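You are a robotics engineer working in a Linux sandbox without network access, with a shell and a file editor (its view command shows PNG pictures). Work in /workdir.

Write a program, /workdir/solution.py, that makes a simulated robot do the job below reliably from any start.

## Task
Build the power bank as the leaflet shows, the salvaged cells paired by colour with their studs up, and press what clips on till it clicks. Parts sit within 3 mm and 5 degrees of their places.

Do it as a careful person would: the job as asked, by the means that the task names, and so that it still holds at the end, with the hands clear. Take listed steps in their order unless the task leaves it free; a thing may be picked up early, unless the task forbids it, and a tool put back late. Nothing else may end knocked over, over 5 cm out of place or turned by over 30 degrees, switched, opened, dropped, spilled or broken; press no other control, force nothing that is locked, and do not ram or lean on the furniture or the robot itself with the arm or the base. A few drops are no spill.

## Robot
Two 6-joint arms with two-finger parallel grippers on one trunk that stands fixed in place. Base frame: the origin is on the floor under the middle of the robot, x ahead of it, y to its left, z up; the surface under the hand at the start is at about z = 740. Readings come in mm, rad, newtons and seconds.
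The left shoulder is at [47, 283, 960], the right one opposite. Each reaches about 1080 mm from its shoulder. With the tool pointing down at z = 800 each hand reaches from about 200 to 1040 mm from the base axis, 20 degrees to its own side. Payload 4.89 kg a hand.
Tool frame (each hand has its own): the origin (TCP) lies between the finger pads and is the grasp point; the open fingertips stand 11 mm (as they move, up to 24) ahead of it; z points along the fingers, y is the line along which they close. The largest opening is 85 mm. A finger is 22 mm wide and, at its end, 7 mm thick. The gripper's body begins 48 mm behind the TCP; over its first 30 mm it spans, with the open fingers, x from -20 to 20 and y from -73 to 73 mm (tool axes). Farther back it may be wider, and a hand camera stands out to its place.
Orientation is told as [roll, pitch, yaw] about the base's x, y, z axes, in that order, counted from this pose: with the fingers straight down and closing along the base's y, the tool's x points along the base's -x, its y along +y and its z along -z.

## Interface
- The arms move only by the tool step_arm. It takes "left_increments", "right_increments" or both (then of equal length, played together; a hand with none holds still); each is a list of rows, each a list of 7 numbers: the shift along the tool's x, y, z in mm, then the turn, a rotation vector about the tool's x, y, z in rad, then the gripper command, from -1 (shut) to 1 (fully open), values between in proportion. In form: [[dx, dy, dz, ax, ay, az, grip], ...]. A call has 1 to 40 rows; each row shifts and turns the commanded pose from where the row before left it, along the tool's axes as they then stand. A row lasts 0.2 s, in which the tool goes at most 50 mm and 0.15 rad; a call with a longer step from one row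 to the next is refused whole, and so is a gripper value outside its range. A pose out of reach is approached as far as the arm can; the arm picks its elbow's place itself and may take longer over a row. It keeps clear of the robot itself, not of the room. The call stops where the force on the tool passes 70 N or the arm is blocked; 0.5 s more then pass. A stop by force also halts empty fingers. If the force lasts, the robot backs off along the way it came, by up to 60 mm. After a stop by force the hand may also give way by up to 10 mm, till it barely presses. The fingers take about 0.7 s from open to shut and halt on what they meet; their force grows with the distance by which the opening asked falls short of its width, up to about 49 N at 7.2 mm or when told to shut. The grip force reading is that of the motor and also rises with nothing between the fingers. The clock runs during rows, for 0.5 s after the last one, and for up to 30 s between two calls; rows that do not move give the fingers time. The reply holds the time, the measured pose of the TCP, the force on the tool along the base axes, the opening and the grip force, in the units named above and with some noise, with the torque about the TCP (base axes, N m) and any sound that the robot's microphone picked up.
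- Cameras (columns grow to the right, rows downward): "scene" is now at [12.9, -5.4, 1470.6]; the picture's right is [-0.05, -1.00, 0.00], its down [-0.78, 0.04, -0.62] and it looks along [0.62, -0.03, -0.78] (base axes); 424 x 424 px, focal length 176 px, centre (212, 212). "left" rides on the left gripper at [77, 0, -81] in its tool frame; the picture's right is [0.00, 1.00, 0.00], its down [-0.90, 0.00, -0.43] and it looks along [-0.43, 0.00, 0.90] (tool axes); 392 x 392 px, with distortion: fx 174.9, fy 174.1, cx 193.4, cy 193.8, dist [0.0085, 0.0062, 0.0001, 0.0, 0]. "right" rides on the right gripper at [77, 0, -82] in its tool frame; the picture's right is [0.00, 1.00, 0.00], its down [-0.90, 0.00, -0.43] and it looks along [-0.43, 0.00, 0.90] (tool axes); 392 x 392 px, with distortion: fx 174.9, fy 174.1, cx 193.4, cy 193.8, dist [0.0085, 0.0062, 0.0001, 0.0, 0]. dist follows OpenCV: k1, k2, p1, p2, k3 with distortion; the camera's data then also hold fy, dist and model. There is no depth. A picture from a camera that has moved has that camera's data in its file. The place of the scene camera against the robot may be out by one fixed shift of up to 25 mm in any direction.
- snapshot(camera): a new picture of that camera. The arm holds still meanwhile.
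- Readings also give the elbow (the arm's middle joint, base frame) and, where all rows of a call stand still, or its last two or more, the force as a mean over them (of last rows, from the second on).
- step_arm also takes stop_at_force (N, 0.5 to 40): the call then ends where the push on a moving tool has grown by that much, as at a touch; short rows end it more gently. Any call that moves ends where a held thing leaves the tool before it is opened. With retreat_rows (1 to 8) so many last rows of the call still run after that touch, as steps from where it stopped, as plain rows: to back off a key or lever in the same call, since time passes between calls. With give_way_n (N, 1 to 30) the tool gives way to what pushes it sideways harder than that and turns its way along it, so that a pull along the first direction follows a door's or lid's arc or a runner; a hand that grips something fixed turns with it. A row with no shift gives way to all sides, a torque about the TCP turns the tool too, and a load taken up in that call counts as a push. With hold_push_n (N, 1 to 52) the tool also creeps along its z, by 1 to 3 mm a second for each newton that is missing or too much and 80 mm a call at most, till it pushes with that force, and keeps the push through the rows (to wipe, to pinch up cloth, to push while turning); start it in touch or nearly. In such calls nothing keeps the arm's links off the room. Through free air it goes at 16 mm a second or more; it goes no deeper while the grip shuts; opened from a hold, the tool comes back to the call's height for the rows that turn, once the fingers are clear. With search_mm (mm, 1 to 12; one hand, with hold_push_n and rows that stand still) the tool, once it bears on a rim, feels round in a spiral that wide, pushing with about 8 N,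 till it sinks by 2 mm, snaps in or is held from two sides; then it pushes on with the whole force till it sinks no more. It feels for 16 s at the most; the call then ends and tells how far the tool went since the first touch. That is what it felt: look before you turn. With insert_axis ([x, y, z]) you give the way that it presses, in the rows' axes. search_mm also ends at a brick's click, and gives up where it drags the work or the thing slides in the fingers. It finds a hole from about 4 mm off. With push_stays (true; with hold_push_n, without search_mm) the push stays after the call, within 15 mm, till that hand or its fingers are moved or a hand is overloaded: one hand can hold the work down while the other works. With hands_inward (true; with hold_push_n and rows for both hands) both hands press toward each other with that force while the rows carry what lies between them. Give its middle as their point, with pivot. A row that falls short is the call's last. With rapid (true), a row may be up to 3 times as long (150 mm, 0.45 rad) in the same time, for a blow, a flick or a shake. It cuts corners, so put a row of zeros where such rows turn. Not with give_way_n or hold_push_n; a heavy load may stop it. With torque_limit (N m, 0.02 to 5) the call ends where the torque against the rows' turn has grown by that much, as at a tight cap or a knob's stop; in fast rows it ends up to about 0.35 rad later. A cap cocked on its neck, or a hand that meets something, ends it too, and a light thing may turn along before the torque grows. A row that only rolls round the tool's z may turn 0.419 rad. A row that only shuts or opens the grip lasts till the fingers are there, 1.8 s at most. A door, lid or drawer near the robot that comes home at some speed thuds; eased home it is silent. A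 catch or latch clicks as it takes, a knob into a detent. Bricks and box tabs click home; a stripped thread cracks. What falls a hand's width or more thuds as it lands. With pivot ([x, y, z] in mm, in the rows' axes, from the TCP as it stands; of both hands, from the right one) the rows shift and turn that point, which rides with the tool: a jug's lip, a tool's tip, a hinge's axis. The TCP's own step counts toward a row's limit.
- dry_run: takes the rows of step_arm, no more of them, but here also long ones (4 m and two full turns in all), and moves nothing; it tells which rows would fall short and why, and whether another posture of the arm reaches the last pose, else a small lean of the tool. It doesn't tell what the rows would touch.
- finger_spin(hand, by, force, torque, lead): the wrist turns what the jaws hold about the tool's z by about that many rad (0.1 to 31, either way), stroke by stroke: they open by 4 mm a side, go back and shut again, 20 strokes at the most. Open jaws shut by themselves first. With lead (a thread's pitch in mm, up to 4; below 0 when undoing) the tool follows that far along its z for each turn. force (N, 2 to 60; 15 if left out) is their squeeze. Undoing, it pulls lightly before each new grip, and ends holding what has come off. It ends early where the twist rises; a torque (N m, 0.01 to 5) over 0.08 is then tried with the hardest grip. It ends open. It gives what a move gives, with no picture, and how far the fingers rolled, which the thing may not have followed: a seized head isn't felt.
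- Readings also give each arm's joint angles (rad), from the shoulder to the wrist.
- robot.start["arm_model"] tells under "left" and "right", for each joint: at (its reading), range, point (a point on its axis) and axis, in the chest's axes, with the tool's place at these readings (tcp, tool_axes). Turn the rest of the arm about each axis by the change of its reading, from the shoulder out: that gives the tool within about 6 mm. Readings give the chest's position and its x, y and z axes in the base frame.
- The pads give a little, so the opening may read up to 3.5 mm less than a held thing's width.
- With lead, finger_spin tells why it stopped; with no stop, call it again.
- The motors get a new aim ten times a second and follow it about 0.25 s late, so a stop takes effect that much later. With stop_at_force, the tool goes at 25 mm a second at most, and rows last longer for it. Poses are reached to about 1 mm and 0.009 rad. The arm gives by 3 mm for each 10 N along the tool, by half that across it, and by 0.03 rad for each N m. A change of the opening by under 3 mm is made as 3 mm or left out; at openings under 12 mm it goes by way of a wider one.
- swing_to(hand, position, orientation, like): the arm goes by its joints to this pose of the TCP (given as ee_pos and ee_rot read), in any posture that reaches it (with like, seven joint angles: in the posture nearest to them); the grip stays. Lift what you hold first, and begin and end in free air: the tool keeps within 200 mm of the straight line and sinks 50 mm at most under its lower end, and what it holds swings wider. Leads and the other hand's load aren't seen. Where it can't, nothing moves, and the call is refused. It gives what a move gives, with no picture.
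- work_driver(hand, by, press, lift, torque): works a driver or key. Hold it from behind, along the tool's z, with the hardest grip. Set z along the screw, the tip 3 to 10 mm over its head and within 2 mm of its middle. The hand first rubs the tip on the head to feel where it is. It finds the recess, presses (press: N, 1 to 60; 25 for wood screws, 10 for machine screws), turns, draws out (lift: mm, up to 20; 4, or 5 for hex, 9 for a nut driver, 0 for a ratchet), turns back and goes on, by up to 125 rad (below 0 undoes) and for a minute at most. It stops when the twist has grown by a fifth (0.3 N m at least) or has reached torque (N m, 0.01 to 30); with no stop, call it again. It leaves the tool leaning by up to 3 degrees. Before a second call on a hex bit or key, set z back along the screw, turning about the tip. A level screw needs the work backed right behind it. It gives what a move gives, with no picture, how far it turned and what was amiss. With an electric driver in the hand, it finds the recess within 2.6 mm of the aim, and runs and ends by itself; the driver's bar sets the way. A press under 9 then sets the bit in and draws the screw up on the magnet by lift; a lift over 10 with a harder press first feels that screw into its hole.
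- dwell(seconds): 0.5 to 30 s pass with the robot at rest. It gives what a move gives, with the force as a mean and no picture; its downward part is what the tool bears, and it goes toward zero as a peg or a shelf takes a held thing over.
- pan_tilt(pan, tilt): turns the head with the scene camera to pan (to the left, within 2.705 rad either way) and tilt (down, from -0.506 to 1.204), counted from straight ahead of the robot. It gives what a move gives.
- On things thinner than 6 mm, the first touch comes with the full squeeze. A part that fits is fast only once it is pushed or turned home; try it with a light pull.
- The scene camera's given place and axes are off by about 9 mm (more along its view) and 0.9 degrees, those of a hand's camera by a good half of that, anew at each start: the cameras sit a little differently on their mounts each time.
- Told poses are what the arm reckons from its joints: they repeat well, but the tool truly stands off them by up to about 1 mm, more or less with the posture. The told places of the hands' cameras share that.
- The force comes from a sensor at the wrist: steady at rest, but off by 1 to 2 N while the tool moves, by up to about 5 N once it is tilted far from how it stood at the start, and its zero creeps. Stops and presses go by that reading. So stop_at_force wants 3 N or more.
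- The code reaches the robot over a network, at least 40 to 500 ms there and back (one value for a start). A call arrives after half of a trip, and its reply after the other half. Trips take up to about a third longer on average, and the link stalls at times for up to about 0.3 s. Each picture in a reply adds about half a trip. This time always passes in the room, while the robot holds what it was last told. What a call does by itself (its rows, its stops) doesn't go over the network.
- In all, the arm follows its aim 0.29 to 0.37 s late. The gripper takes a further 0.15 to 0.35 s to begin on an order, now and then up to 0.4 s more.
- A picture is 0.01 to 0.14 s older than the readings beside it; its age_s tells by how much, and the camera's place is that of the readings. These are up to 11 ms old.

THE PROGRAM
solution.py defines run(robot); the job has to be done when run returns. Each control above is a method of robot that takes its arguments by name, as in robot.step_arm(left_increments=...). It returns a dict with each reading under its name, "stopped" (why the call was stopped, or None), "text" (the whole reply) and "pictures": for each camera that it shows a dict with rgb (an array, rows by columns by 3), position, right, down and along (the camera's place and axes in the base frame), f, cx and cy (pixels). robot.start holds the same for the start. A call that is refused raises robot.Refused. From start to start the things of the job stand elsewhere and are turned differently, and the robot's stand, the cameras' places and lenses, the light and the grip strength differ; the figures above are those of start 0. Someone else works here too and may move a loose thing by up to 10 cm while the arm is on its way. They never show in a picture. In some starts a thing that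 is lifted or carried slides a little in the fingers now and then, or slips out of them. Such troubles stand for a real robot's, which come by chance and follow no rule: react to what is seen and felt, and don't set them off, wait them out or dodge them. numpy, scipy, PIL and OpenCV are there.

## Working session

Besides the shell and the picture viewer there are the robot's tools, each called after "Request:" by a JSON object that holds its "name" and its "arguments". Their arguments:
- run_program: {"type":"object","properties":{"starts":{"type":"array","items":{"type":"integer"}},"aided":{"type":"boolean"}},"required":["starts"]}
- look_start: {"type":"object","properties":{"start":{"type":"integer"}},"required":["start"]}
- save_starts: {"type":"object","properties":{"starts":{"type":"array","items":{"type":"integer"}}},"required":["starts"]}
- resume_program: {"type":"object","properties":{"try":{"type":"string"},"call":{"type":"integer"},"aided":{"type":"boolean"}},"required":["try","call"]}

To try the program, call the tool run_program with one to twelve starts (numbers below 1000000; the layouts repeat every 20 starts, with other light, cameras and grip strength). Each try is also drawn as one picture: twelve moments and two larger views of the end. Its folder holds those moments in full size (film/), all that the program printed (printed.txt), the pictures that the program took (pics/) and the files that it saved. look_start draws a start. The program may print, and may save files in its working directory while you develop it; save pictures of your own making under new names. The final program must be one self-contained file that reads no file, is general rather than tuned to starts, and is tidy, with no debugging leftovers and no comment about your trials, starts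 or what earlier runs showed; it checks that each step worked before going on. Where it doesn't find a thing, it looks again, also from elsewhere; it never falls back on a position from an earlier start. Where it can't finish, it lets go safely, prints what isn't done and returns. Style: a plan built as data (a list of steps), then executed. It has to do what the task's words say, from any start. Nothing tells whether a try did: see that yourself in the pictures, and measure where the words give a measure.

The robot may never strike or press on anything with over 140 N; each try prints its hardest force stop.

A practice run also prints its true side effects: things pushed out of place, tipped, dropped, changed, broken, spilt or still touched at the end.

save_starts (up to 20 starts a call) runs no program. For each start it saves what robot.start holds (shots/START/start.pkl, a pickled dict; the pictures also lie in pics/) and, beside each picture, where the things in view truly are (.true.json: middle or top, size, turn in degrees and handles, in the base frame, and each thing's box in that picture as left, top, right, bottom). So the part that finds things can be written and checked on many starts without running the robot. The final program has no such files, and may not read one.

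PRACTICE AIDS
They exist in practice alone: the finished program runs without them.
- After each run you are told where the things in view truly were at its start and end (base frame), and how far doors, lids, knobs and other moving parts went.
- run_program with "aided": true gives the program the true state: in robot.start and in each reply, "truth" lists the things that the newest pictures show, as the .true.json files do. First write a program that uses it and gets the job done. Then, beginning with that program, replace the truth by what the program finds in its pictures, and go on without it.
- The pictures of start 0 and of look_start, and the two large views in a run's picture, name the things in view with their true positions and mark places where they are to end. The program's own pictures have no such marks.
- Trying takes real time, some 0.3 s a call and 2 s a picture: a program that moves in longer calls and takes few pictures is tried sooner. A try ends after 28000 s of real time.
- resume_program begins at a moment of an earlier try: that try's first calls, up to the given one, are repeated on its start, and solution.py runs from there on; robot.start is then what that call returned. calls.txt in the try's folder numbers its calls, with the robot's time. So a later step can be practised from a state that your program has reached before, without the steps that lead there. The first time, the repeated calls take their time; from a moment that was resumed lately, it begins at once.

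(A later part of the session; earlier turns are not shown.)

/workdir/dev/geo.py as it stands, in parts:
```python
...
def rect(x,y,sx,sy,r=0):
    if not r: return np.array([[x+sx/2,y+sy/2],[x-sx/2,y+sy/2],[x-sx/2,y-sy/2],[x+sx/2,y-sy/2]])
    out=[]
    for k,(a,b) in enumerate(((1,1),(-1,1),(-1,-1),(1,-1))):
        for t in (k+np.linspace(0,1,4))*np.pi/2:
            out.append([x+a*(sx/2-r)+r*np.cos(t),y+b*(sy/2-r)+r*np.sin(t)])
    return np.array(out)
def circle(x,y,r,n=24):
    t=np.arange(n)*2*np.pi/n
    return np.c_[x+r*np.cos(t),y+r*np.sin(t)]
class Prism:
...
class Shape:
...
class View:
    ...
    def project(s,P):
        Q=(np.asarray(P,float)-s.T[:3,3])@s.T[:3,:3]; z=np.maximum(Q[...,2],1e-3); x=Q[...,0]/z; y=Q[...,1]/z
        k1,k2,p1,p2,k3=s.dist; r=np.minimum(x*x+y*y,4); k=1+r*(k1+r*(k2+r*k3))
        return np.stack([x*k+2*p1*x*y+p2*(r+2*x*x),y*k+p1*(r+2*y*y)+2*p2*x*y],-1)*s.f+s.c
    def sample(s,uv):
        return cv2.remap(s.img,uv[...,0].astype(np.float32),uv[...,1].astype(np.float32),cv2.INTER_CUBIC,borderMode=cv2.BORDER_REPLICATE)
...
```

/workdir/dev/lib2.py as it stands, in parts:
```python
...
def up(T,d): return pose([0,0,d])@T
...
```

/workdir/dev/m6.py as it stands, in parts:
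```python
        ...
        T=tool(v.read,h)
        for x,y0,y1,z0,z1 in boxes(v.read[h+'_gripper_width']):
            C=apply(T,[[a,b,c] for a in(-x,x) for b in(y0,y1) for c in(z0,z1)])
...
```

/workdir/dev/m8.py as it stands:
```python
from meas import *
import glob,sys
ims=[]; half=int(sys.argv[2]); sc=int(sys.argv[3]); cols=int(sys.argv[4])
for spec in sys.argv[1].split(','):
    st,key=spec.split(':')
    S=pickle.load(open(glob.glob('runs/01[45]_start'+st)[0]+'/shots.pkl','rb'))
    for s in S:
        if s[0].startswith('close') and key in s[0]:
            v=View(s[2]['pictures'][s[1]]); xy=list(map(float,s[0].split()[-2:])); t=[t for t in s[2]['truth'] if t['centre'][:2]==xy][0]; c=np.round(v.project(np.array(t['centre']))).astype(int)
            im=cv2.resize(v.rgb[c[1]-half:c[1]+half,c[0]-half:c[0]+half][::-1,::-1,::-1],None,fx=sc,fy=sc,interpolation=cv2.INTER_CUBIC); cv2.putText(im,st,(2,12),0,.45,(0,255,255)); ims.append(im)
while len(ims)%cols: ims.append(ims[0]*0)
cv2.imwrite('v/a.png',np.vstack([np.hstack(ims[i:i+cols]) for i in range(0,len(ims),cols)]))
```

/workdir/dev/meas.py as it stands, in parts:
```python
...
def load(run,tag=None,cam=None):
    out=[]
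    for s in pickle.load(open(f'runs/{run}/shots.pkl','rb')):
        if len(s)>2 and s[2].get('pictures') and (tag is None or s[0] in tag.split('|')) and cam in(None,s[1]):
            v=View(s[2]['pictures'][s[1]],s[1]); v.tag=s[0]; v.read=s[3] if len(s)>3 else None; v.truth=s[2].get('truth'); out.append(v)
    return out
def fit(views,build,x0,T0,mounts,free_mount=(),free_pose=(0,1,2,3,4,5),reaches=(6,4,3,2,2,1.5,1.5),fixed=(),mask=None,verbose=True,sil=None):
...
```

View /workdir/v/b.png

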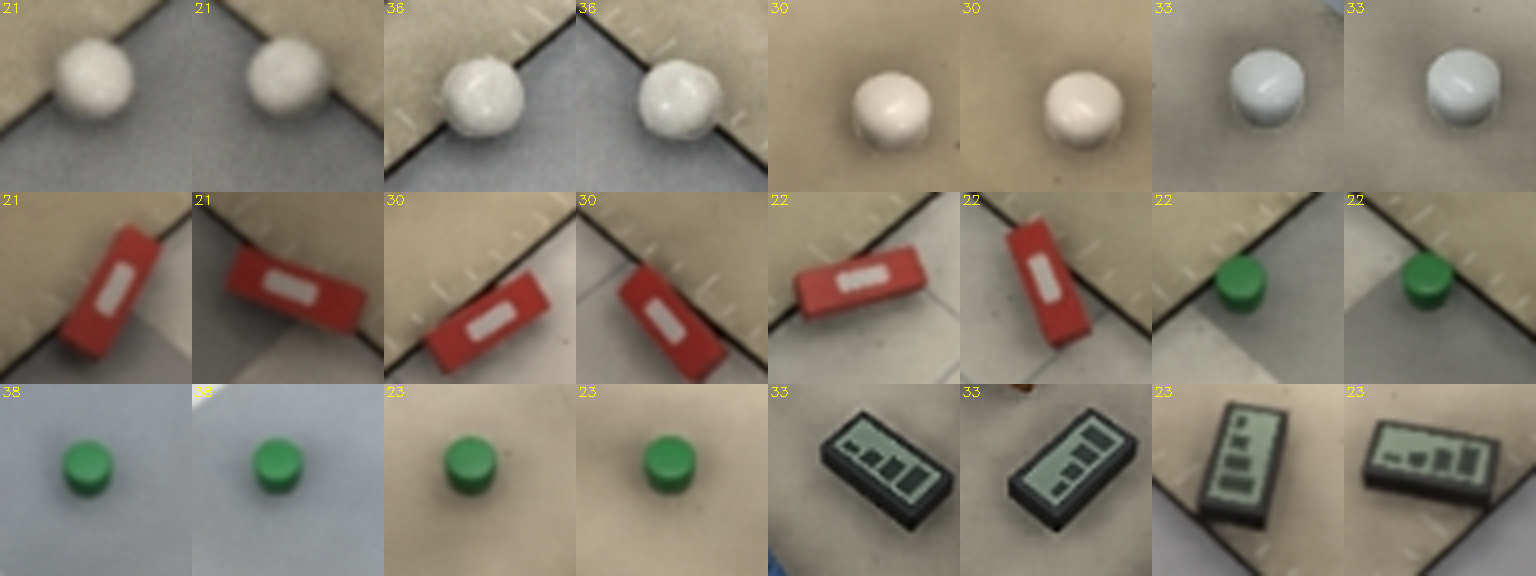

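View /workdir/v/a.png

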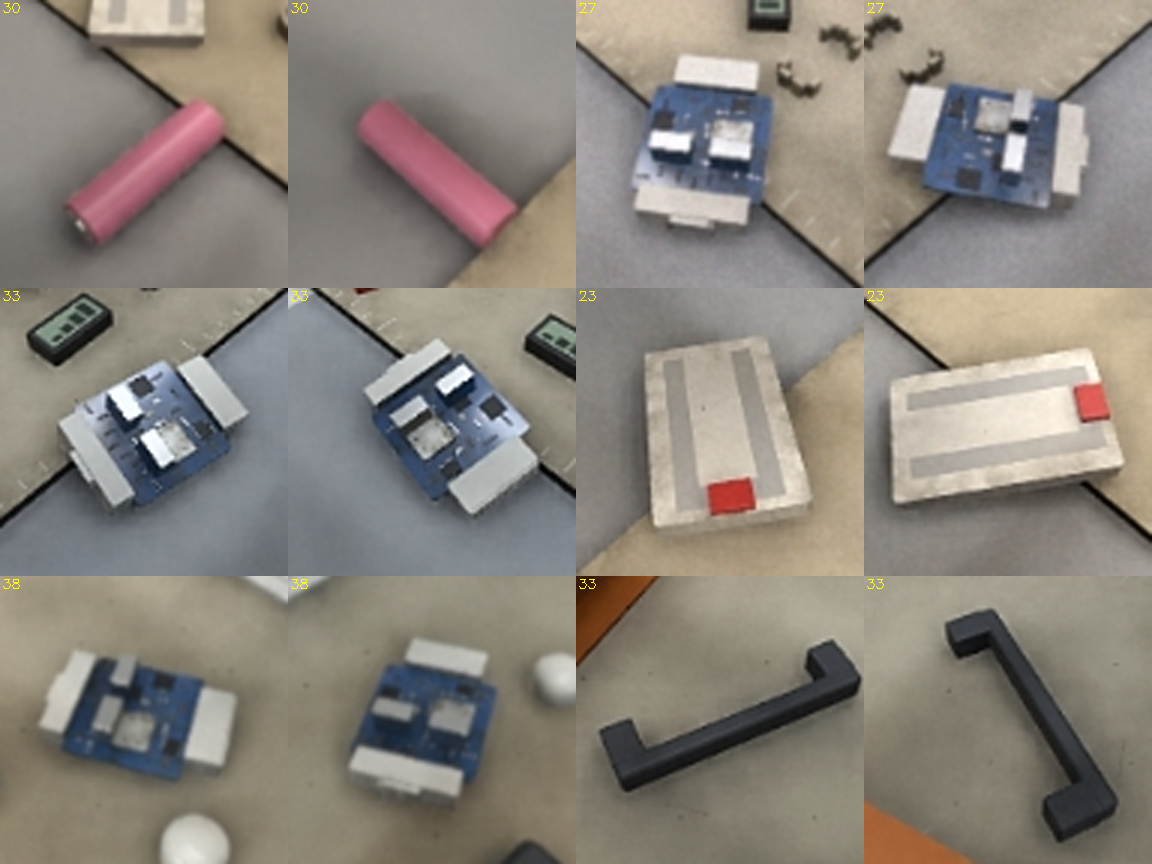

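```bash
mkdir -p /workdir/src && cd /workdir && cat > src/1_geometry.py <<'E'
"""Builds the power bank that the leaflet shows.

The job is the list PLAN. Every part is found with the hand cameras by matching a solid model of it,
turned upright between the two hands where it lies on its side, pressed into its place and checked.
Lengths are in mm and poses are 4 x 4 matrices.
"""
from dataclasses import dataclass, field
from functools import lru_cache
from itertools import product

import cv2
import numpy as np
from scipy.spatial import ConvexHull
from scipy.spatial.transform import Rotation

# ---------------------------------------------------------------------------------------- geometry

DEG = np.pi / 180
X, Y, Z = np.eye(3)


def unit(v):
    v = np.asarray(v, float)
    return v / np.maximum(np.linalg.norm(v, axis=-1, keepdims=True), 1e-9)


def rot(vector):
    return cv2.Rodrigues(np.asarray(vector, float))[0]


def rotvec(matrix):
    return Rotation.from_matrix(matrix[:3, :3]).as_rotvec()


def pose(position=(0, 0, 0), rotation=np.eye(3)):
    T = np.eye(4)
    T[:3, :3], T[:3, 3] = rotation, position
    return T


def shift(x=0., y=0., z=0.):
    return pose((x, y, z))


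def turn(axis, degrees):
    return pose(rotation=rot(np.asarray(axis) * degrees * DEG))


def inv(T):
    return pose(-T[:3, :3].T @ T[:3, 3], T[:3, :3].T)


def apply(T, points):
    return np.asarray(points, float) @ T[:3, :3].T + T[:3, 3]


def angle(a, b):
    """The angle between two directions, in degrees."""
    return np.arccos(np.clip(unit(a) @ unit(b), -1, 1)) / DEG


def grid(*axes):
    return np.stack(np.meshgrid(*axes, indexing='ij'), -1).reshape(-1, len(axes)).astype(float)


def box(x, y, z):
    """The corners of a box, from its three spans."""
    return grid(x, y, z)


def slab(length, width, z, radius=0., at=(0, 0)):
    """The corners of a box about an upright axis, with rounded upright edges."""
    arcs = [(a * (length / 2 - radius + radius * np.cos(t)), b * (width / 2 - radius + radius * np.sin(t)))
            for a, b, t in product((1, -1), (1, -1), np.linspace(0, np.pi / 2, 4 if radius else 1))]
    return np.array([(at[0] + x, at[1] + y, height) for x, y in arcs for height in z])


def lathe(*rings, at=(0, 0)):
    """The corners of a round body, from its rings (radius, height)."""
    return np.array([(at[0] + r * np.cos(t), at[1] + r * np.sin(t), z)
                     for r, z in rings for t in np.arange(20) * np.pi / 10])


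def drum(radius, z, at=(0, 0)):
    return lathe((radius, z[0]), (radius, z[1]), at=at)


class Solid:
    """A convex body of one paint. A mark is only seen, it is in nothing's way."""

    def __init__(self, corners, paint='black', mark=False):
        self.corners, self.paint, self.mark = corners, paint, mark
        hull = ConvexHull(corners)
        planes = np.unique(hull.equations.round(5), axis=0)
        self.normals, self.offsets = planes[:, :3], planes[:, 3]
        self.centre = corners.mean(0)
        self.radius = np.linalg.norm(corners - self.centre, axis=1).max()
        self.edges = [(*corners[np.delete(hull.simplices[f], k)], *hull.equations[[f, g], :3])
                      for f, others in enumerate(hull.neighbors) for k, g in enumerate(others)
                      if f < g and hull.equations[f, :3] @ hull.equations[g, :3] < .9999]

    def distance(self, points):
        """How far points lie outside at least; below zero within."""
        return (points @ self.normals.T + self.offsets).max(-1)

    def entry(self, eye, rays):
        """How far each ray goes from the eye till it enters; infinite where it misses."""
        depth = np.full(len(rays), np.inf)
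        middle = self.centre - eye
        near = np.flatnonzero(middle @ middle - (rays @ middle) ** 2 < self.radius ** 2)
        slope = rays[near] @ self.normals.T + 1e-12
        reach = -(self.normals @ eye + self.offsets) / slope
        enter = np.where(slope < 0, reach, 0).max(1)
        hit = enter < np.where(slope > 0, reach, np.inf).min(1)
        depth[near[hit]] = enter[hit]
        return depth


class Model:
    """A rigid thing made of solids, with points strung along its edges."""

    def __init__(self, *solids, spacing=1.5):
        self.solids = solids
        self.bodies = [s for s in solids if not s.mark]
        self.corners = np.vstack([s.corners for s in self.bodies])
        self.low, self.high = self.corners.min(0), self.corners.max(0)
        self.centre = (self.low + self.high) / 2
        self.radius = np.linalg.norm(self.corners - self.centre, axis=1).max()
        rows = []
        for solid in solids:
            for a, b, n1, n2 in solid.edges:
                length = np.linalg.norm(b - a)
                count = max(1, round(length / spacing))
                share = (np.arange(count)[:, None] + .5) / count
                traits = np.r_[(b - a) / length, n1, n2, length / count, solid.mark]
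                rows.append(np.c_[a + share * (b - a), np.tile(traits, (count, 1))])
        rows = np.vstack(rows)
        self.points, self.tangents, self.faces = rows[:, :3], rows[:, 3:6], rows[:, 6:12].reshape(-1, 2, 3)
        self.lengths = rows[:, 12]
        self.skin = np.r_[self.corners, self.points[rows[:, 13] == 0]]

    def cast(self, eye, rays):
        """The depth and the index of the solid that each ray meets first (-1 for none)."""
        depths = np.array([s.entry(eye, rays) for s in self.solids])
        depth = depths.min(0)
        return depth, np.where(np.isfinite(depth), depths.argmin(0), -1)

    def distance(self, points, within):
        """The least distance of the points from the model, where it is less than `within`."""
        least = within
        points = points[((points > self.low - within) & (points < self.high + within)).all(1)]
        if len(points):
            least = min(least, *(s.distance(points).min() for s in self.bodies))
        return least


@dataclass(eq=False)
class Body:
    """A model at a pose."""
    model: Model
    pose: np.ndarray

    @property
    def centre(self):
        return apply(self.pose, self.model.centre)

    @property
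    def top(self):
        return apply(self.pose, self.model.corners)[:, 2].max()

    @property
    def bottom(self):
        return apply(self.pose, self.model.corners)[:, 2].min()

    def cast(self, eye, rays):
        return self.model.cast(apply(inv(self.pose), eye), rays @ self.pose[:3, :3])

    def gap(self, other, within=15.):
        """The clearance between two bodies, up to `within`; below zero where they overlap."""
        if np.linalg.norm(self.centre - other.centre) > self.model.radius + other.model.radius + within:
            return within
        into = inv(other.pose) @ self.pose
        return min(other.model.distance(apply(into, self.model.skin), within),
                   self.model.distance(apply(inv(into), other.model.skin), within))
E
python dev/m8.py "30:cover,33:cover,22:cover,27:cover" 80 2 4
```

```text
(no output)
```

View /workdir/v/a.png

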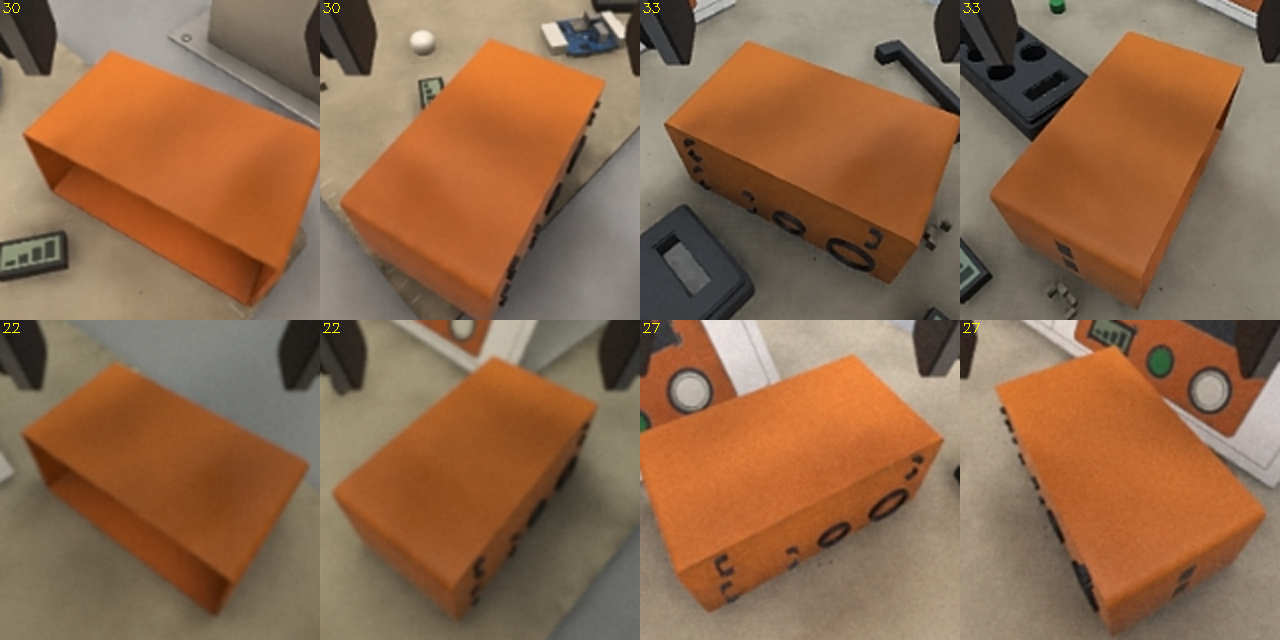

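```bash
cd /workdir && cat > dev/m9.py <<'E'
from meas import *
M=pickle.load(open('dev/M0.pkl','rb'))
def Rz(a): return rot([0,0,a*DEG])
def cover(x): return Shape([Prism(rect(0,0,x['L'],x['W'],3),0,x['H'])],1)
V=load('010_start0','cover on')
T,x,_=fit(V,cover,dict(L=126,W=58,H=70.4),pose([657,-2,762],Rz(-89)),M,reaches=(2,1.5,1.2,1,1),free_pose=(0,1,5),mask=nofingers)
def show(vs,P,x0,y0,s=7):
    im=np.ascontiguousarray(np.clip(sum(v.sample(v.project(apply(T,P)))[:,:,::-1] for v in vs)/len(vs),0,255).astype(np.uint8))
    for a in range(-60,61,10):
        for b in range(-30,81,10):
            u,w=(a-x0)*s,(y0-b)*s
            if 0<=u<im.shape[1] and 0<=w<im.shape[0]: cv2.circle(im,(u,w),1+(a==0 or b==0),(255,255,0),-1)
    return im
g=np.mgrid[32:-32:-1/7,-66:66:1/7]; a=show(V[3:],np.stack([g[1],g[0],g[0]*0+x['H']+1.5],-1),-66,32)
g=np.mgrid[64:0:-1/7,-32:32:1/7]; b=show(V[2:3],np.stack([g[0]*0+63,g[1],g[0]],-1),-32,64)
cv2.imwrite('v/a.png',np.hstack([a[:448],b[:448]]))
E
python dev/m9.py
```

```text
rms [0.18 0.31 0.19 0.18 0.19 0.17] pos [656.44  -2.09 762.  ] eul [  0.     0.   -89.09]
L=125.04(0.04) W=57.54(0.03) H=70.61(0.04)
```

View /workdir/v/a.png

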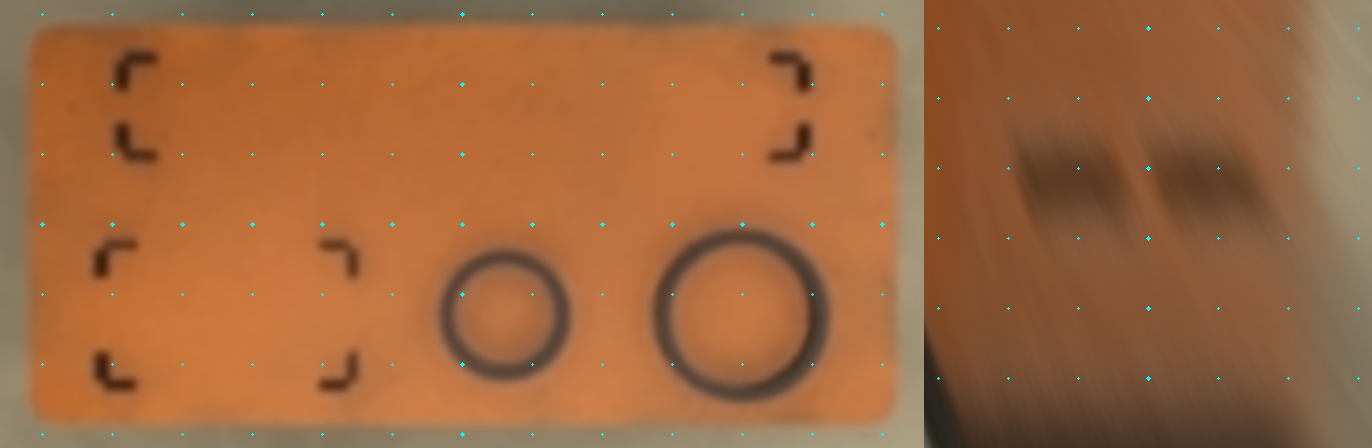

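```bash
cd /workdir && cat > src/2_parts.py <<'E'


# ------------------------------------------------------------------------------------------- parts
# A part's origin is the middle of its underside and its axes are those of the base once it is fitted:
# x toward the ports, y toward the handle, z up.

TABLE_Z, MAT_Z = 740., 746.
MAT_X, MAT_Y = (-150., 370.), (-340., 340.)     # the work board, from the base's place on it


def mark(corners, paint):
    return Solid(corners, paint, mark=True)


def corner_guides(length, width, at, z):
    """The four dark angles that mark a socket on the cover."""
    return [mark(box(at[0] + a * (length / 2 + np.array(x)), at[1] + b * (width / 2 + np.array(y)), z), 'black')
            for a, b in product((1, -1), (1, -1)) for x, y in (((-3.5, 2), (.3, 2)), ((.3, 2), (-3.5, 2)))]


def round_guide(radius, at, z):
    return [mark(drum(radius + 2.7, z, at), 'black'), mark(drum(radius + .5, (z[0], z[1] + .05), at), 'orange')]


def cell_model(paint):
    return Model(Solid(drum(9, (0, 64.4)), paint), mark(drum(7.6, (64, 64.5)), 'white'),
                 mark(drum(3.6, (64, 65)), 'grey'))


WELLS = {paint: [(x, 13.5), (x, -13.5)] for paint, x in (('green', -44), ('pink', -17), ('blue', 10))}
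SOCKETS = {'display': (-34, -13), 'button': (6, -13), 'lens': (40, -13), 'handle': (0, 17)}

BASE = Model(Solid(slab(126, 58, (0, 16.5), 3)), Solid(slab(121, 52, (16, 22), 2)),
             *[mark(drum(9.6, (21, 22.05), at), 'pit') for pair in WELLS.values() for at in pair],
             mark(slab(11.4, 31, (21, 22.05), at=(44, 0)), 'pit'), spacing=2)
BOARD = Model(Solid(slab(10, 30, (0, 13)), 'white'), Solid(slab(2, 44, (12, 56)), 'circuit'),
              Solid(slab(12, 36, (55, 64)), 'white'),
              *[Solid(box((0, 13), (y - 6.5, y + 6.5), (38, 44)), 'grey') for y in (10, -10)])
PLATE = Model(Solid(slab(77, 50, (0, 8.3), 1), 'white'), Solid(box((27.7, 38.3), (-7, 7), (8, 11)), 'red'),
              *[mark(slab(67, 8, (8, 8.35), at=(1.2, y)), 'grey') for y in (13.4, -13.4)])
FUSE = Model(Solid(slab(35, 12, (0, 8)), 'red'), mark(slab(14, 5, (7, 8.05)), 'white'), spacing=1)
COVER = Model(Solid(slab(125.5, 57.8, (0, 70.4), 3), 'orange'),
              *corner_guides(34, 18, SOCKETS['display'], (70, 72.4)),
              *corner_guides(96, 12, SOCKETS['handle'], (70, 72.4)),
              *round_guide(7, SOCKETS['button'], (70, 72.4)), *round_guide(10, SOCKETS['lens'], (70, 72.4)),
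              *[mark(box((62, 62.8), (y - 7, y + 7), (34, 41)), 'black') for y in (9.5, -9.5)], spacing=2)
DISPLAY = Model(Solid(slab(34, 18, (0, 9))), mark(slab(29, 13, (8, 9.05)), 'screen'),
                *[mark(box((x - 2, x + 2), (-5, top), (8, 9.1)), 'black')
                  for x, top in ((-9.6, -2), (-3.2, .5), (3.2, 2.8), (9.6, 5))], spacing=1)
BUTTON = Model(Solid(lathe((7, 0), (7, 9), (6, 10)), 'green'), spacing=1)
LENS = Model(Solid(lathe((10, 0), (10, 10), (7.5, 12.7), (3, 14)), 'white'), spacing=1)
HANDLE = Model(Solid(box((-48, 48), (-6, 6), (14, 22))),
               *[Solid(slab(12, 12, (0, 21), at=(x, 0))) for x in (42, -42)])
E
cat > src/3_vision.py <<'E'


# ------------------------------------------------------------------------------------------ vision

class View:
    """One picture of a hand camera."""

    def __init__(self, picture, camera):
        self.camera = camera
        self.image = cv2.GaussianBlur(picture['rgb'].astype(np.float32), (0, 0), .5)
        u, _, v = np.linalg.svd(np.c_[picture['right'], picture['down'], picture['along']])
        self.told = pose(picture['position'], u @ v)
        self.focus = np.array([picture['f'], picture.get('fy', picture['f'])])
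        self.middle = np.array([picture['cx'], picture['cy']])
        self.dist = picture.get('dist', np.zeros(5))
        self.hands = []

    @property
    def pose(self):
        return self.told @ self.camera.mount

    @property
    def eye(self):
        return self.pose[:3, 3]

    def pixel(self, points):
        """Where points, given in the camera's axes, lie in the picture."""
        depth = np.maximum(points[..., 2], 1e-3)
        x, y = points[..., 0] / depth, points[..., 1] / depth
        k1, k2, p1, p2, k3 = self.dist
        r = np.minimum(x * x + y * y, 4)
        k = 1 + r * (k1 + r * (k2 + r * k3))
        bent = [x * k + 2 * p1 * x * y + p2 * (r + 2 * x * x), y * k + p1 * (r + 2 * y * y) + 2 * p2 * x * y]
        return np.stack(bent, -1) * self.focus + self.middle

    def project(self, points):
        return self.pixel(apply(inv(self.pose), points))

    def shows(self, pixels):
        return ((pixels > 3) & (pixels < np.array(self.image.shape[1::-1]) - 4)).all(-1)

    def sample(self, pixels):
        return cv2.remap(self.image, pixels.astype(np.float32), None, cv2.INTER_CUBIC,
                         borderMode=cv2.BORDER_REPLICATE)

    def depth(self, rays, others):
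        """How far the rays go till they meet a hand or one of the other bodies."""
        eye, depth = self.eye, np.full(len(rays), np.inf)
        for body in self.hands + others:
            middle = body.centre - eye
            if (middle @ middle - (rays @ middle) ** 2).min(initial=np.inf) < body.model.radius ** 2:
                depth = np.minimum(depth, body.cast(eye, rays)[0])
        return depth

    def edges_of(self, body, others):
        """The model's edge points that should show, with their tangents and weights."""
        model, eye = body.model, apply(inv(body.pose), self.eye)
        facing = (model.faces * (eye - model.points)[:, None]).sum(2) > 0
        sharp = model.faces.prod(1).sum(1) < .5
        keep = np.flatnonzero((facing.sum(1) == 1) | (facing.all(1) & sharp))
        points, tangents = model.points[keep], model.tangents[keep]
        rays, reach = unit(points - eye), np.linalg.norm(points - eye, axis=1)
        aside = unit(np.cross(tangents, rays))
        paints = np.array([s.paint for s in model.solids] + [''])
        one, other = (paints[model.cast(eye, unit(points + k * aside - eye))[1]] for k in (.3, -.3))
        seen = (one != other) & (model.cast(eye, rays)[0] > reach - .3)
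        for k in (1.5, -1.5):
            seen &= self.depth(unit(points + k * aside - eye) @ body.pose[:3, :3].T, others) > reach - 1
        faint = np.isin(one, FAINT) | np.isin(other, FAINT)
        weights = model.lengths[keep] * np.where(faint & (one != '') & (other != ''), .25, 1)
        return points[seen], tangents[seen], weights[seen]

    def edges_near(self, pixels, along, reach):
        """For each pixel the normal, the way along it to the nearest colour edge, and that edge's strength."""
        normals = np.c_[-along[:, 1], along[:, 0]]
        steps = np.arange(-reach - 1, reach + 1.01, .25)
        line = pixels[:, None] + steps[:, None] * normals[:, None]
        profile = sum(self.sample(line + k * along[:, None]) for k in (-.7, 0, .7)) / 3
        slope = np.linalg.norm(profile[:, 4:] - profile[:, :-4], axis=2)
        before, here, after, steps = slope[:, :-2], slope[:, 1:-1], slope[:, 2:], steps[3:-3]
        merit = here * ((here >= before) & (here > after)) * np.exp(-(steps / reach) ** 2)
        best = np.arange(len(pixels)), merit.argmax(1)
        bend = np.minimum(before[best] - 2 * here[best] + after[best], -1e-6)
        way = steps[best[1]] + .25 * np.clip(.5 * (before[best] - after[best]) / bend, -1, 1)
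        return normals, way, np.where((merit[best] > 0) & self.shows(pixels), here[best], 0)


FAINT = ['pit', 'grey']


def nudge(x):
    """The pose made of three shifts (mm) and three turns (degrees)."""
    return pose(x[:3], rot(x[3:6] * DEG))


def fit_edges(body, views, others, spread, axes=np.eye(3), reaches=(3, 2, 1.5, 1.5), camera=None):
    """The body moved till its edges lie on those of the pictures.

    `spread` tells how far it may shift along and turn about `axes`. With a camera, the place of that
    camera on its hand is fitted as well.
    """
    frame = pose(body.centre, axes)
    spread = np.r_[spread, [6, 6, 6, .7, .7, .7] if camera else []]
    x = np.zeros(len(spread))

    def placed(x):
        return frame @ nudge(x) @ inv(frame) @ body.pose

    def in_camera(x, view):
        return inv(view.told @ nudge(x[6:]) if camera else view.pose) @ placed(x)

    for round_, reach in enumerate(reaches):
        if round_ % 3 == 0:
            edges = [(view, *view.edges_of(Body(body.model, placed(x)), others)) for view in views]
        stiffness, pull = np.diag(spread ** -2.), -x / spread ** 2
        for view, points, tangents, weights in edges:
            if len(points) < 4:
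                continue
            pixels = view.pixel(apply(in_camera(x, view), points))
            along = unit(view.pixel(apply(in_camera(x, view), points + .3 * tangents)) - pixels)
            normals, way, strength = view.edges_near(pixels, along, reach)
            slopes = np.array([((view.pixel(apply(in_camera(x + dx, view), points)) - pixels) * normals).sum(1)
                               for dx in np.eye(len(x)) * .01]) / .01
            weights = weights * np.clip((strength - 3) / 12, 0, 1) / (1 + (way / (.3 * reach)) ** 2)
            stiffness += (slopes * weights) @ slopes.T
            pull += slopes @ (weights * way)
        x += np.linalg.solve(stiffness, pull)
        if camera:
            camera.mount = nudge(x[6:])
    return Body(body.model, placed(x))
E
cat > src/4_arm.py <<'E'


# -------------------------------------------------------------------------------------------- arms

DOWN = turn(Y, 180)     # the tool's axes with the fingers straight down


def tip(width):
    """How far the fingertips stand ahead of the TCP at this opening."""
    return np.sqrt(57 ** 2 - (width / 2 - 6) ** 2) - 32.9


@lru_cache(None)
def gripper(width):
    """The hand with its camera, in the tool's axes."""
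    h, t = width / 2, tip(width)
    links = [(11, [(h, t), (h + 7, t), (h + 8, t - 38), (h, t - 38)]),
             (11, [(h + 6, t - 8), (h + 12.5, t - 17), (h + 14, t - 40), (h + 6, t - 40)]),
             (14, [(h + 2, t - 36), (h + 14, t - 36), (h + 31, t - 46), (h + 31, t - 57), (h + 2, t - 48)]),
             (20, [(h + 1, t - 39), (h + 12, t - 39), (h + 13, t - 50), (19, -80), (7, -80), (7, -72)]),
             (10, [(h + 20, t - 50), (h + 31, t - 50), (70, -75), (66, -96), (30, -96)])]
    fingers = [Solid(np.array([(x, side * y, z) for x in (-half, half) for y, z in outline]))
               for half, outline in links for side in (1, -1)]
    palm = Solid(np.r_[lathe((43, -200), (43, -95)), box((-28, 28), (-30, 30), (-64,))])
    return Model(*fingers, palm, Solid(box((40, 105), (-24, 24), (-122, -84))), spacing=4)
E
cat > dev/tl.py <<'E'
import pickle,glob,sys,os,time
import numpy as np
for f in sorted(glob.glob('/workdir/src/*.py')): exec(compile(open(f).read(),f,'exec'))
np.set_printoptions(suppress=True,precision=2,linewidth=200)
RUNS=sorted(glob.glob('/workdir/runs/01[45]_*'),key=lambda r:r[-2:])
def toolpose(r,h): return pose(r[h+'_ee_pos'],Rotation.from_euler('xyz',r[h+'_ee_rot']).as_matrix())@DOWN
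class Cam:
    def __init__(s): s.mount=np.eye(4); s.white=np.ones(3)
def dataset(run):
    S=pickle.load(open(run+'/shots.pkl','rb')); cams={'left':Cam(),'right':Cam()}; V=[]; truth={}
    if os.path.exists(run+'/cams.pkl'):
        for k,d in pickle.load(open(run+'/cams.pkl','rb')).items(): cams[k].__dict__.update(d)
    for tag,side,r,last in S[1:]:
        v=View(r['pictures'][side],cams[side]); v.tag=tag; v.side=side; v.rgb=r['pictures'][side]['rgb']
        v.hands=[Body(gripper(round(last[h+'_gripper_width'])),toolpose(last,h)) for h in cams]; V.append(v)
        for t in r['truth']: truth[t['name'],tuple(t['centre'])]=t
    return V,cams,list(truth.values())
def overlay(items,out='/workdir/v/a.png',half=40,scale=4,cols=4,others=[]):
    ims=[]
    for v,b,*lab in items:
        c=np.round(v.project(b.centre)).astype(int); M=np.array([[-scale,0,(half+c[0])*scale],[0,-scale,(half+c[1])*scale]],float)
        im=cv2.warpAffine(v.rgb[:,:,::-1].copy(),M,(2*half*scale,)*2,flags=cv2.INTER_CUBIC); im=(255*(im/255.)**.75).astype(np.uint8)
        p,_,w=v.edges_of(b,others)
        for q in v.project(apply(b.pose,p)):
            a=np.round(M@[*q,1]).astype(int)
            if 0<=a.min() and a.max()<im.shape[0]-1: im[a[1]:a[1]+1+(scale>3),a[0]:a[0]+1+(scale>3)]=(0,255,255)
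        if lab: cv2.putText(im,str(lab[0]),(2,12),0,.45,(255,255,0))
        ims.append(im)
    while len(ims)%cols: ims.append(ims[0]*0)
    cv2.imwrite(out,np.vstack([np.hstack(ims[i:i+cols]) for i in range(0,len(ims),cols)]))
def euler(T): return Rotation.from_matrix(T[:3,:3]).as_euler('xyz',True)
E
cat > dev/t1.py <<'E'
exec(open('/workdir/dev/tl.py').read())
FLAT=[20,20,.02,.01,.01,10]
for run in RUNS:
    V,cams,truth=dataset(run); b=[t for t in truth if 'bank base' in t['name']][0]['centre']
    for side in cams:
        t0=time.time(); cams[side].mount=np.eye(4); vs=[v for v in V if v.tag=='base' and v.side==side]
        B=fit_edges(Body(BASE,shift(b[0]+4,b[1]-3,746)@turn(Z,-88)),vs,[],FLAT,reaches=(10,8,6,4,3,2,1.5,1.5),camera=cams[side])
        each=np.array([fit_edges(B,[v],[],FLAT).pose[:2,3]-B.pose[:2,3] for v in vs])
        print(run[-2:],side[0],B.pose[:2,3]-b[:2],euler(B.pose)[2].round(2),'mount',cams[side].mount[:3,3],rotvec(cams[side].mount)/DEG,'views',np.abs(each).max(1),round(time.time()-t0,1))
    pickle.dump({k:c.__dict__ for k,c in cams.items()},open(run+'/cams.pkl','wb'))
overlay([(v,B) for v in vs],half=80,scale=3,cols=3)
E
python dev/t1.py
```

```text
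21 l [-0.87  0.49] -91.19 mount [6.76 5.93 8.02] [ 1.65 -0.98  0.88] views [0.21 0.82 1.35 1.32 0.03 0.69] 0.4
21 r [-0.04  0.08] -89.97 mount [ 0.57 -4.36 -1.13] [0.03 0.04 0.17] views [0.23 0.35 0.13 0.33 0.16 0.4 ] 0.4
22 l [-1.02  0.69] -89.89 mount [-3.61 -1.68 -0.57] [-0.11  0.57  0.35] views [0.14 0.14 0.04 0.15 0.17 0.62] 0.4
22 r [ 3.57 -2.55] -88.41 mount [-0.7  -0.27 -1.66] [-0.1   0.16  0.03] views [1.37 1.22 0.47 0.75 1.43 0.39] 0.4
23 l [1.33 0.78] -90.08 mount [ 0.02 -1.43 -1.64] [ 0.04 -0.32 -0.06] views [0.08 0.17 0.02 0.14 0.14 0.38] 0.5
23 r [1.36 0.12] -90.08 mount [ 1.43 -4.18  0.51] [-0.63 -0.73 -0.09] views [0.07 0.14 0.06 0.13 0.08 0.61] 0.4
27 l [0.68 0.46] -90.15 mount [0.24 0.85 8.35] [-0.09  0.29  0.68] views [0.1  0.26 0.11 0.37 0.09 0.82] 0.4
27 r [ 0.57 -0.02] -90.04 mount [-4.38 -1.61  2.07] [ 0.14 -0.12  0.19] views [0.07 0.21 0.08 0.1  0.07 0.35] 0.4
30 l [ 3.87 -3.31] -87.66 mount [-0.63 -0.47 -0.4 ] [-0.11  0.13 -0.22] views [1.98 0.19 1.83 0.12 0.16 1.43] 0.4
30 r [ 2.35 -0.07] -91.37 mount [ 7.34 -0.49 -1.74] [-1.23 -0.58  0.94] views [0.26 0.18 0.1  0.45 0.15 2.71] 0.4
33 l [ 3.5  -3.21] -88.49 mount [ 0.18  1.99 -0.51] [ 0.51 -0.05 -0.08] views [0.86 0.64 1.39 1.64 0.9  1.51] 0.3
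33 r [ 4.06 -3.2 ] -87.94 mount [ 0.33 -0.14  0.15] [-0.03  0.05 -0.11] views [0.25 2.31 1.62 1.66 1.5  1.44] 0.3
36 l [ 3.91 -3.37] -90.67 mount [-1.79 -5.12  6.73] [-0.72 -0.54  0.21] views [0.09 0.15 0.7  0.35 0.86 1.14] 0.4
36 r [-0.04 -0.46] -90.1 mount [0.78 0.3  4.66] [-0.18  0.22 -0.15] views [0.14 0.18 0.08 0.19 0.14 0.27] 0.4
38 l [-1.23  0.13] -90.08 mount [-2.82 -0.46 -2.17] [-0.49  0.09 -0.23] views [0.19 0.07 0.16 0.13 0.06 0.63] 0.5
38 r [-0.6   0.79] -90.19 mount [-0.24 -4.16 -5.37] [-0.62 -0.32 -0.06] views [0.   0.   0.05 0.   0.   0.  ] 0.4
```

View /workdir/v/a.png

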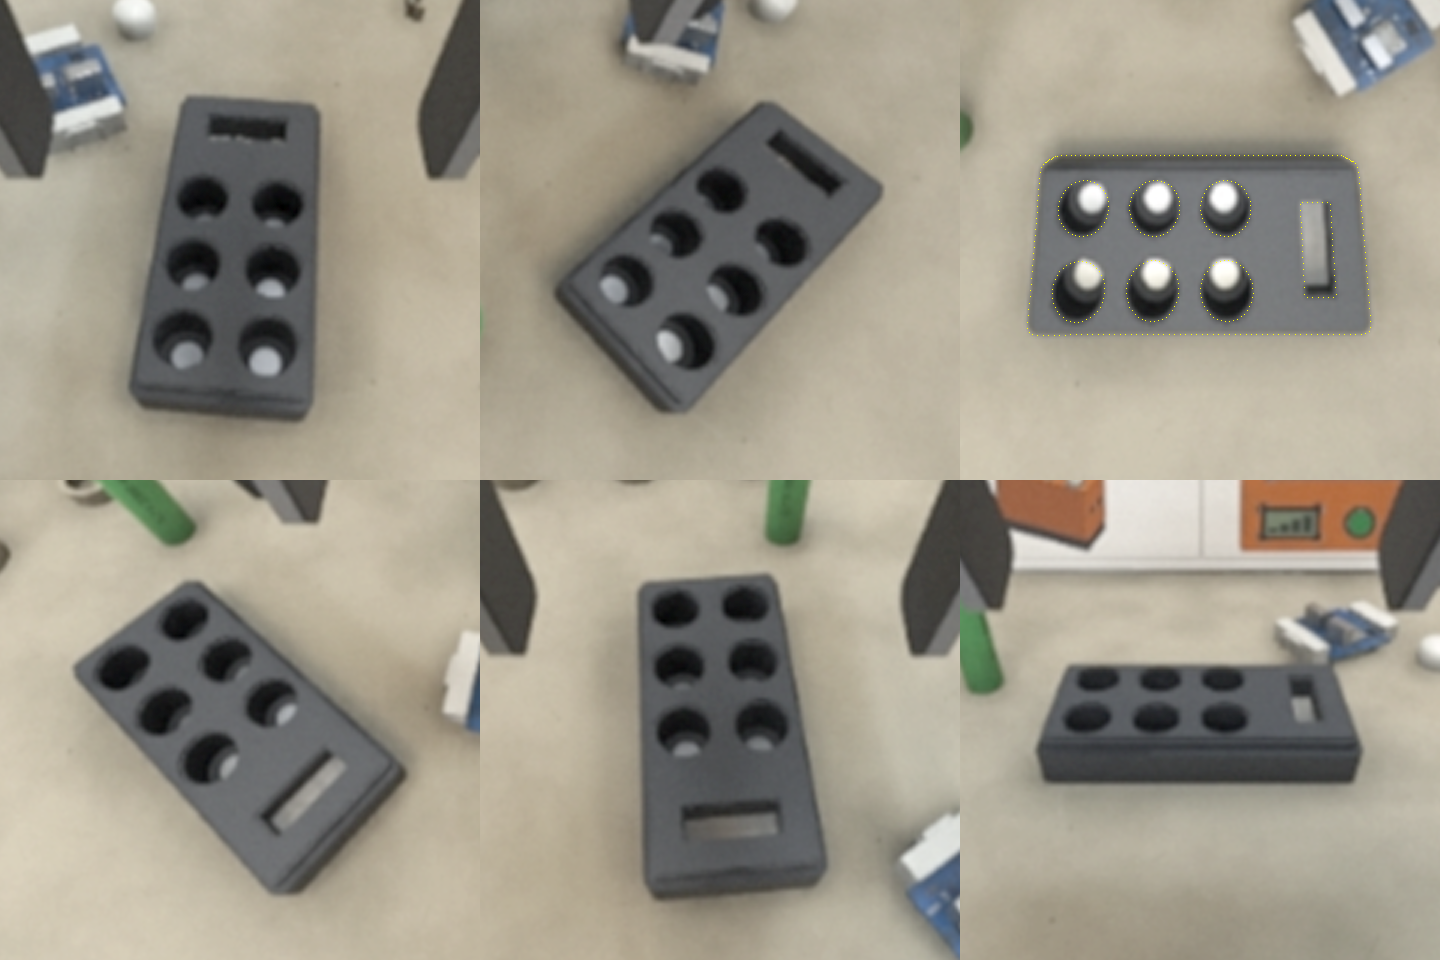

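```bash
cd /workdir && sed -i 's/        hit = enter < np.where(slope > 0, reach, np.inf).min(1)/        hit = (enter > 0) \& (enter < np.where(slope > 0, reach, np.inf).min(1))/' src/1_geometry.py && python dev/t1.py
```

```text
21 l [-0.87  0.49] -91.19 mount [6.76 5.93 8.02] [ 1.65 -0.98  0.88] views [0.21 0.82 1.35 1.32 0.03 0.69] 0.4
21 r [-0.04  0.08] -89.97 mount [ 0.57 -4.36 -1.13] [0.03 0.04 0.17] views [0.23 0.35 0.13 0.33 0.16 0.4 ] 0.4
22 l [-1.02  0.69] -89.89 mount [-3.61 -1.68 -0.57] [-0.11  0.57  0.35] views [0.14 0.14 0.04 0.15 0.17 0.62] 0.4
22 r [-0.79  1.15] -89.94 mount [  1.78  -1.46 -12.14] [-0.29 -0.25 -0.01] views [0.08 0.2  0.13 0.2  0.07 1.39] 0.4
23 l [1.33 0.78] -90.08 mount [ 0.02 -1.43 -1.64] [ 0.04 -0.32 -0.06] views [0.08 0.17 0.02 0.14 0.14 0.38] 0.4
23 r [1.36 0.12] -90.08 mount [ 1.43 -4.18  0.51] [-0.63 -0.73 -0.09] views [0.07 0.14 0.06 0.13 0.08 0.61] 0.4
27 l [0.68 0.46] -90.15 mount [0.24 0.85 8.35] [-0.09  0.29  0.68] views [0.1  0.26 0.11 0.37 0.09 0.82] 0.4
27 r [ 0.57 -0.02] -90.04 mount [-4.38 -1.61  2.07] [ 0.14 -0.12  0.19] views [0.07 0.21 0.08 0.1  0.07 0.35] 0.4
30 l [-1.07 -7.17] -89.5 mount [ 6.94  2.77 -6.41] [ 0.16 -2.14 -1.45] views [1.9  0.9  0.18 0.94 0.27 3.13] 0.4
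30 r [ 2.35 -0.07] -91.37 mount [ 7.34 -0.49 -1.74] [-1.23 -0.58  0.94] views [0.26 0.18 0.1  0.45 0.15 2.71] 0.4
33 l [ 0.61 -0.49] -89.97 mount [ -0.78  -2.39 -12.62] [-0.83  0.3   0.63] views [0.1  0.37 0.09 0.29 0.1  0.56] 0.4
33 r [0.65 0.01] -90.12 mount [ 5.02 -1.23 -6.83] [0.09 0.35 0.44] views [0.33 0.17 0.1  0.1  0.12 0.23] 0.4
36 l [ 3.91 -3.37] -90.67 mount [-1.79 -5.12  6.73] [-0.72 -0.54  0.21] views [0.09 0.15 0.7  0.35 0.86 1.14] 0.4
36 r [-0.04 -0.46] -90.1 mount [0.78 0.3  4.66] [-0.18  0.22 -0.15] views [0.14 0.18 0.08 0.19 0.14 0.27] 0.4
38 l [-1.23  0.13] -90.08 mount [-2.82 -0.46 -2.17] [-0.49  0.09 -0.23] views [0.19 0.07 0.16 0.13 0.06 0.63] 0.4
38 r [-0.35  0.51] -90.07 mount [-1.13 -4.64 -5.05] [-0.73 -0.15 -0.09] views [0.11 0.19 0.04 0.21 0.12 0.74] 0.4
```

```bash
cd /workdir && cat > dev/t1.py <<'E'
exec(open('/workdir/dev/tl.py').read())
FLAT=[20,20,.02,.01,.01,10]
BARE=Model(*BASE.bodies,spacing=2)
for run in RUNS:
    V,cams,truth=dataset(run); b=[t for t in truth if 'bank base' in t['name']][0]['centre']
    for side in cams:
        t0=time.time(); cams[side].mount=np.eye(4); vs=[v for v in V if v.tag=='base' and v.side==side]
        B=fit_edges(Body(BARE,shift(b[0]+4,b[1]-3,746)@turn(Z,-88)),vs,[],FLAT,reaches=(14,12,10,8,6,4,3,2),camera=cams[side])
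        B=fit_edges(Body(BASE,B.pose),vs,[],[20,20,5,.01,.01,10],reaches=(2,2,1.5,1.5),camera=cams[side])
        each=np.array([fit_edges(B,[v],[],FLAT).pose[:2,3]-B.pose[:2,3] for v in vs])
        print(run[-2:],side[0],B.pose[:3,3]-[*b[:2],746],euler(B.pose)[2].round(2),'mount',cams[side].mount[:3,3],rotvec(cams[side].mount)/DEG,'views',np.abs(each).max(1),round(time.time()-t0,1))
    pickle.dump({k:c.__dict__ for k,c in cams.items()},open(run+'/cams.pkl','wb'))
overlay([(v,B) for v in vs],half=70,scale=3,cols=3)
E
python - <<'E'
s=open('/workdir/src/3_vision.py').read()
s=s.replace("""    x = np.zeros(len(spread))

""","""    x = np.r_[np.zeros(6), camera.mount[:3, 3], rotvec(camera.mount) / DEG] if camera else np.zeros(6)

""")
open('/workdir/src/3_vision.py','w').write(s)
E
python dev/t1.py
```

```text
21 l [-1.12  0.63  0.91] -90.01 mount [1.96 1.   9.23] [0.09 0.53 0.36] views [0.09 0.37 0.12 0.35 0.13 0.28] 0.4
21 r [-0.04  0.07  0.1 ] -89.97 mount [ 0.58 -4.29 -1.23] [0.04 0.04 0.17] views [0.23 0.36 0.13 0.32 0.16 0.35] 0.4
22 l [-1.04  0.68  1.14] -89.89 mount [-3.59 -0.75 -1.7 ] [-0.    0.57  0.35] views [0.17 0.16 0.07 0.16 0.26 0.11] 0.4
22 r [-0.8   1.15  1.27] -89.95 mount [  1.77  -0.51 -13.39] [-0.19 -0.25 -0.01] views [0.08 0.24 0.13 0.25 0.08 0.8 ] 0.4
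23 l [1.32 0.78 0.72] -90.08 mount [ 0.02 -0.79 -2.36] [ 0.12 -0.32 -0.06] views [0.1  0.11 0.07 0.14 0.2  0.17] 0.5
23 r [1.35 0.14 1.04] -90.08 mount [ 1.43 -3.35 -0.54] [-0.54 -0.73 -0.09] views [0.14 0.16 0.1  0.15 0.12 0.13] 0.4
27 l [0.67 0.46 0.65] -90.14 mount [0.15 1.36 7.77] [-0.03  0.32  0.68] views [0.12 0.23 0.14 0.4  0.11 0.52] 0.4
27 r [ 0.56 -0.02  0.58] -90.05 mount [-4.37 -1.24  1.48] [ 0.16 -0.13  0.2 ] views [0.08 0.22 0.12 0.13 0.08 0.1 ] 0.4
30 l [-1.72  0.14  0.56] -89.89 mount [ 0.01  6.65 -1.4 ] [-0.71  0.31  0.06] views [0.13 0.07 0.11 0.12 0.15 0.12] 0.4
30 r [-0.65  0.4   0.4 ] -90.24 mount [ 8.4   0.66 -2.12] [-0.93 -0.09 -0.13] views [0.22 0.11 0.04 0.23 0.12 0.03] 0.4
33 l [ 0.6  -0.49  0.43] -89.97 mount [ -0.77  -2.03 -13.06] [-0.79  0.3   0.63] views [0.11 0.39 0.12 0.31 0.1  0.36] 0.4
33 r [ 0.66  0.01 -0.4 ] -90.12 mount [ 5.02 -1.61 -6.43] [0.04 0.35 0.44] views [0.29 0.14 0.07 0.1  0.11 0.23] 0.4
36 l [-0.24 -0.9   1.18] -90.0 mount [-6.17 -4.31  4.84] [ 0.19 -0.45 -0.46] views [0.08 0.29 0.12 0.23 0.09 0.15] 0.5
36 r [-0.04 -0.46  0.17] -90.1 mount [0.78 0.43 4.5 ] [-0.17  0.22 -0.15] views [0.15 0.18 0.09 0.19 0.15 0.19] 0.4
38 l [-1.24  0.14  0.97] -90.09 mount [-2.83  0.31 -3.14] [-0.41  0.1  -0.22] views [0.12 0.07 0.17 0.15 0.12 0.25] 0.4
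38 r [-0.36  0.5   1.09] -90.07 mount [-1.11 -3.78 -6.13] [-0.64 -0.16 -0.1 ] views [0.13 0.21 0.11 0.23 0.2  0.22] 0.4
```

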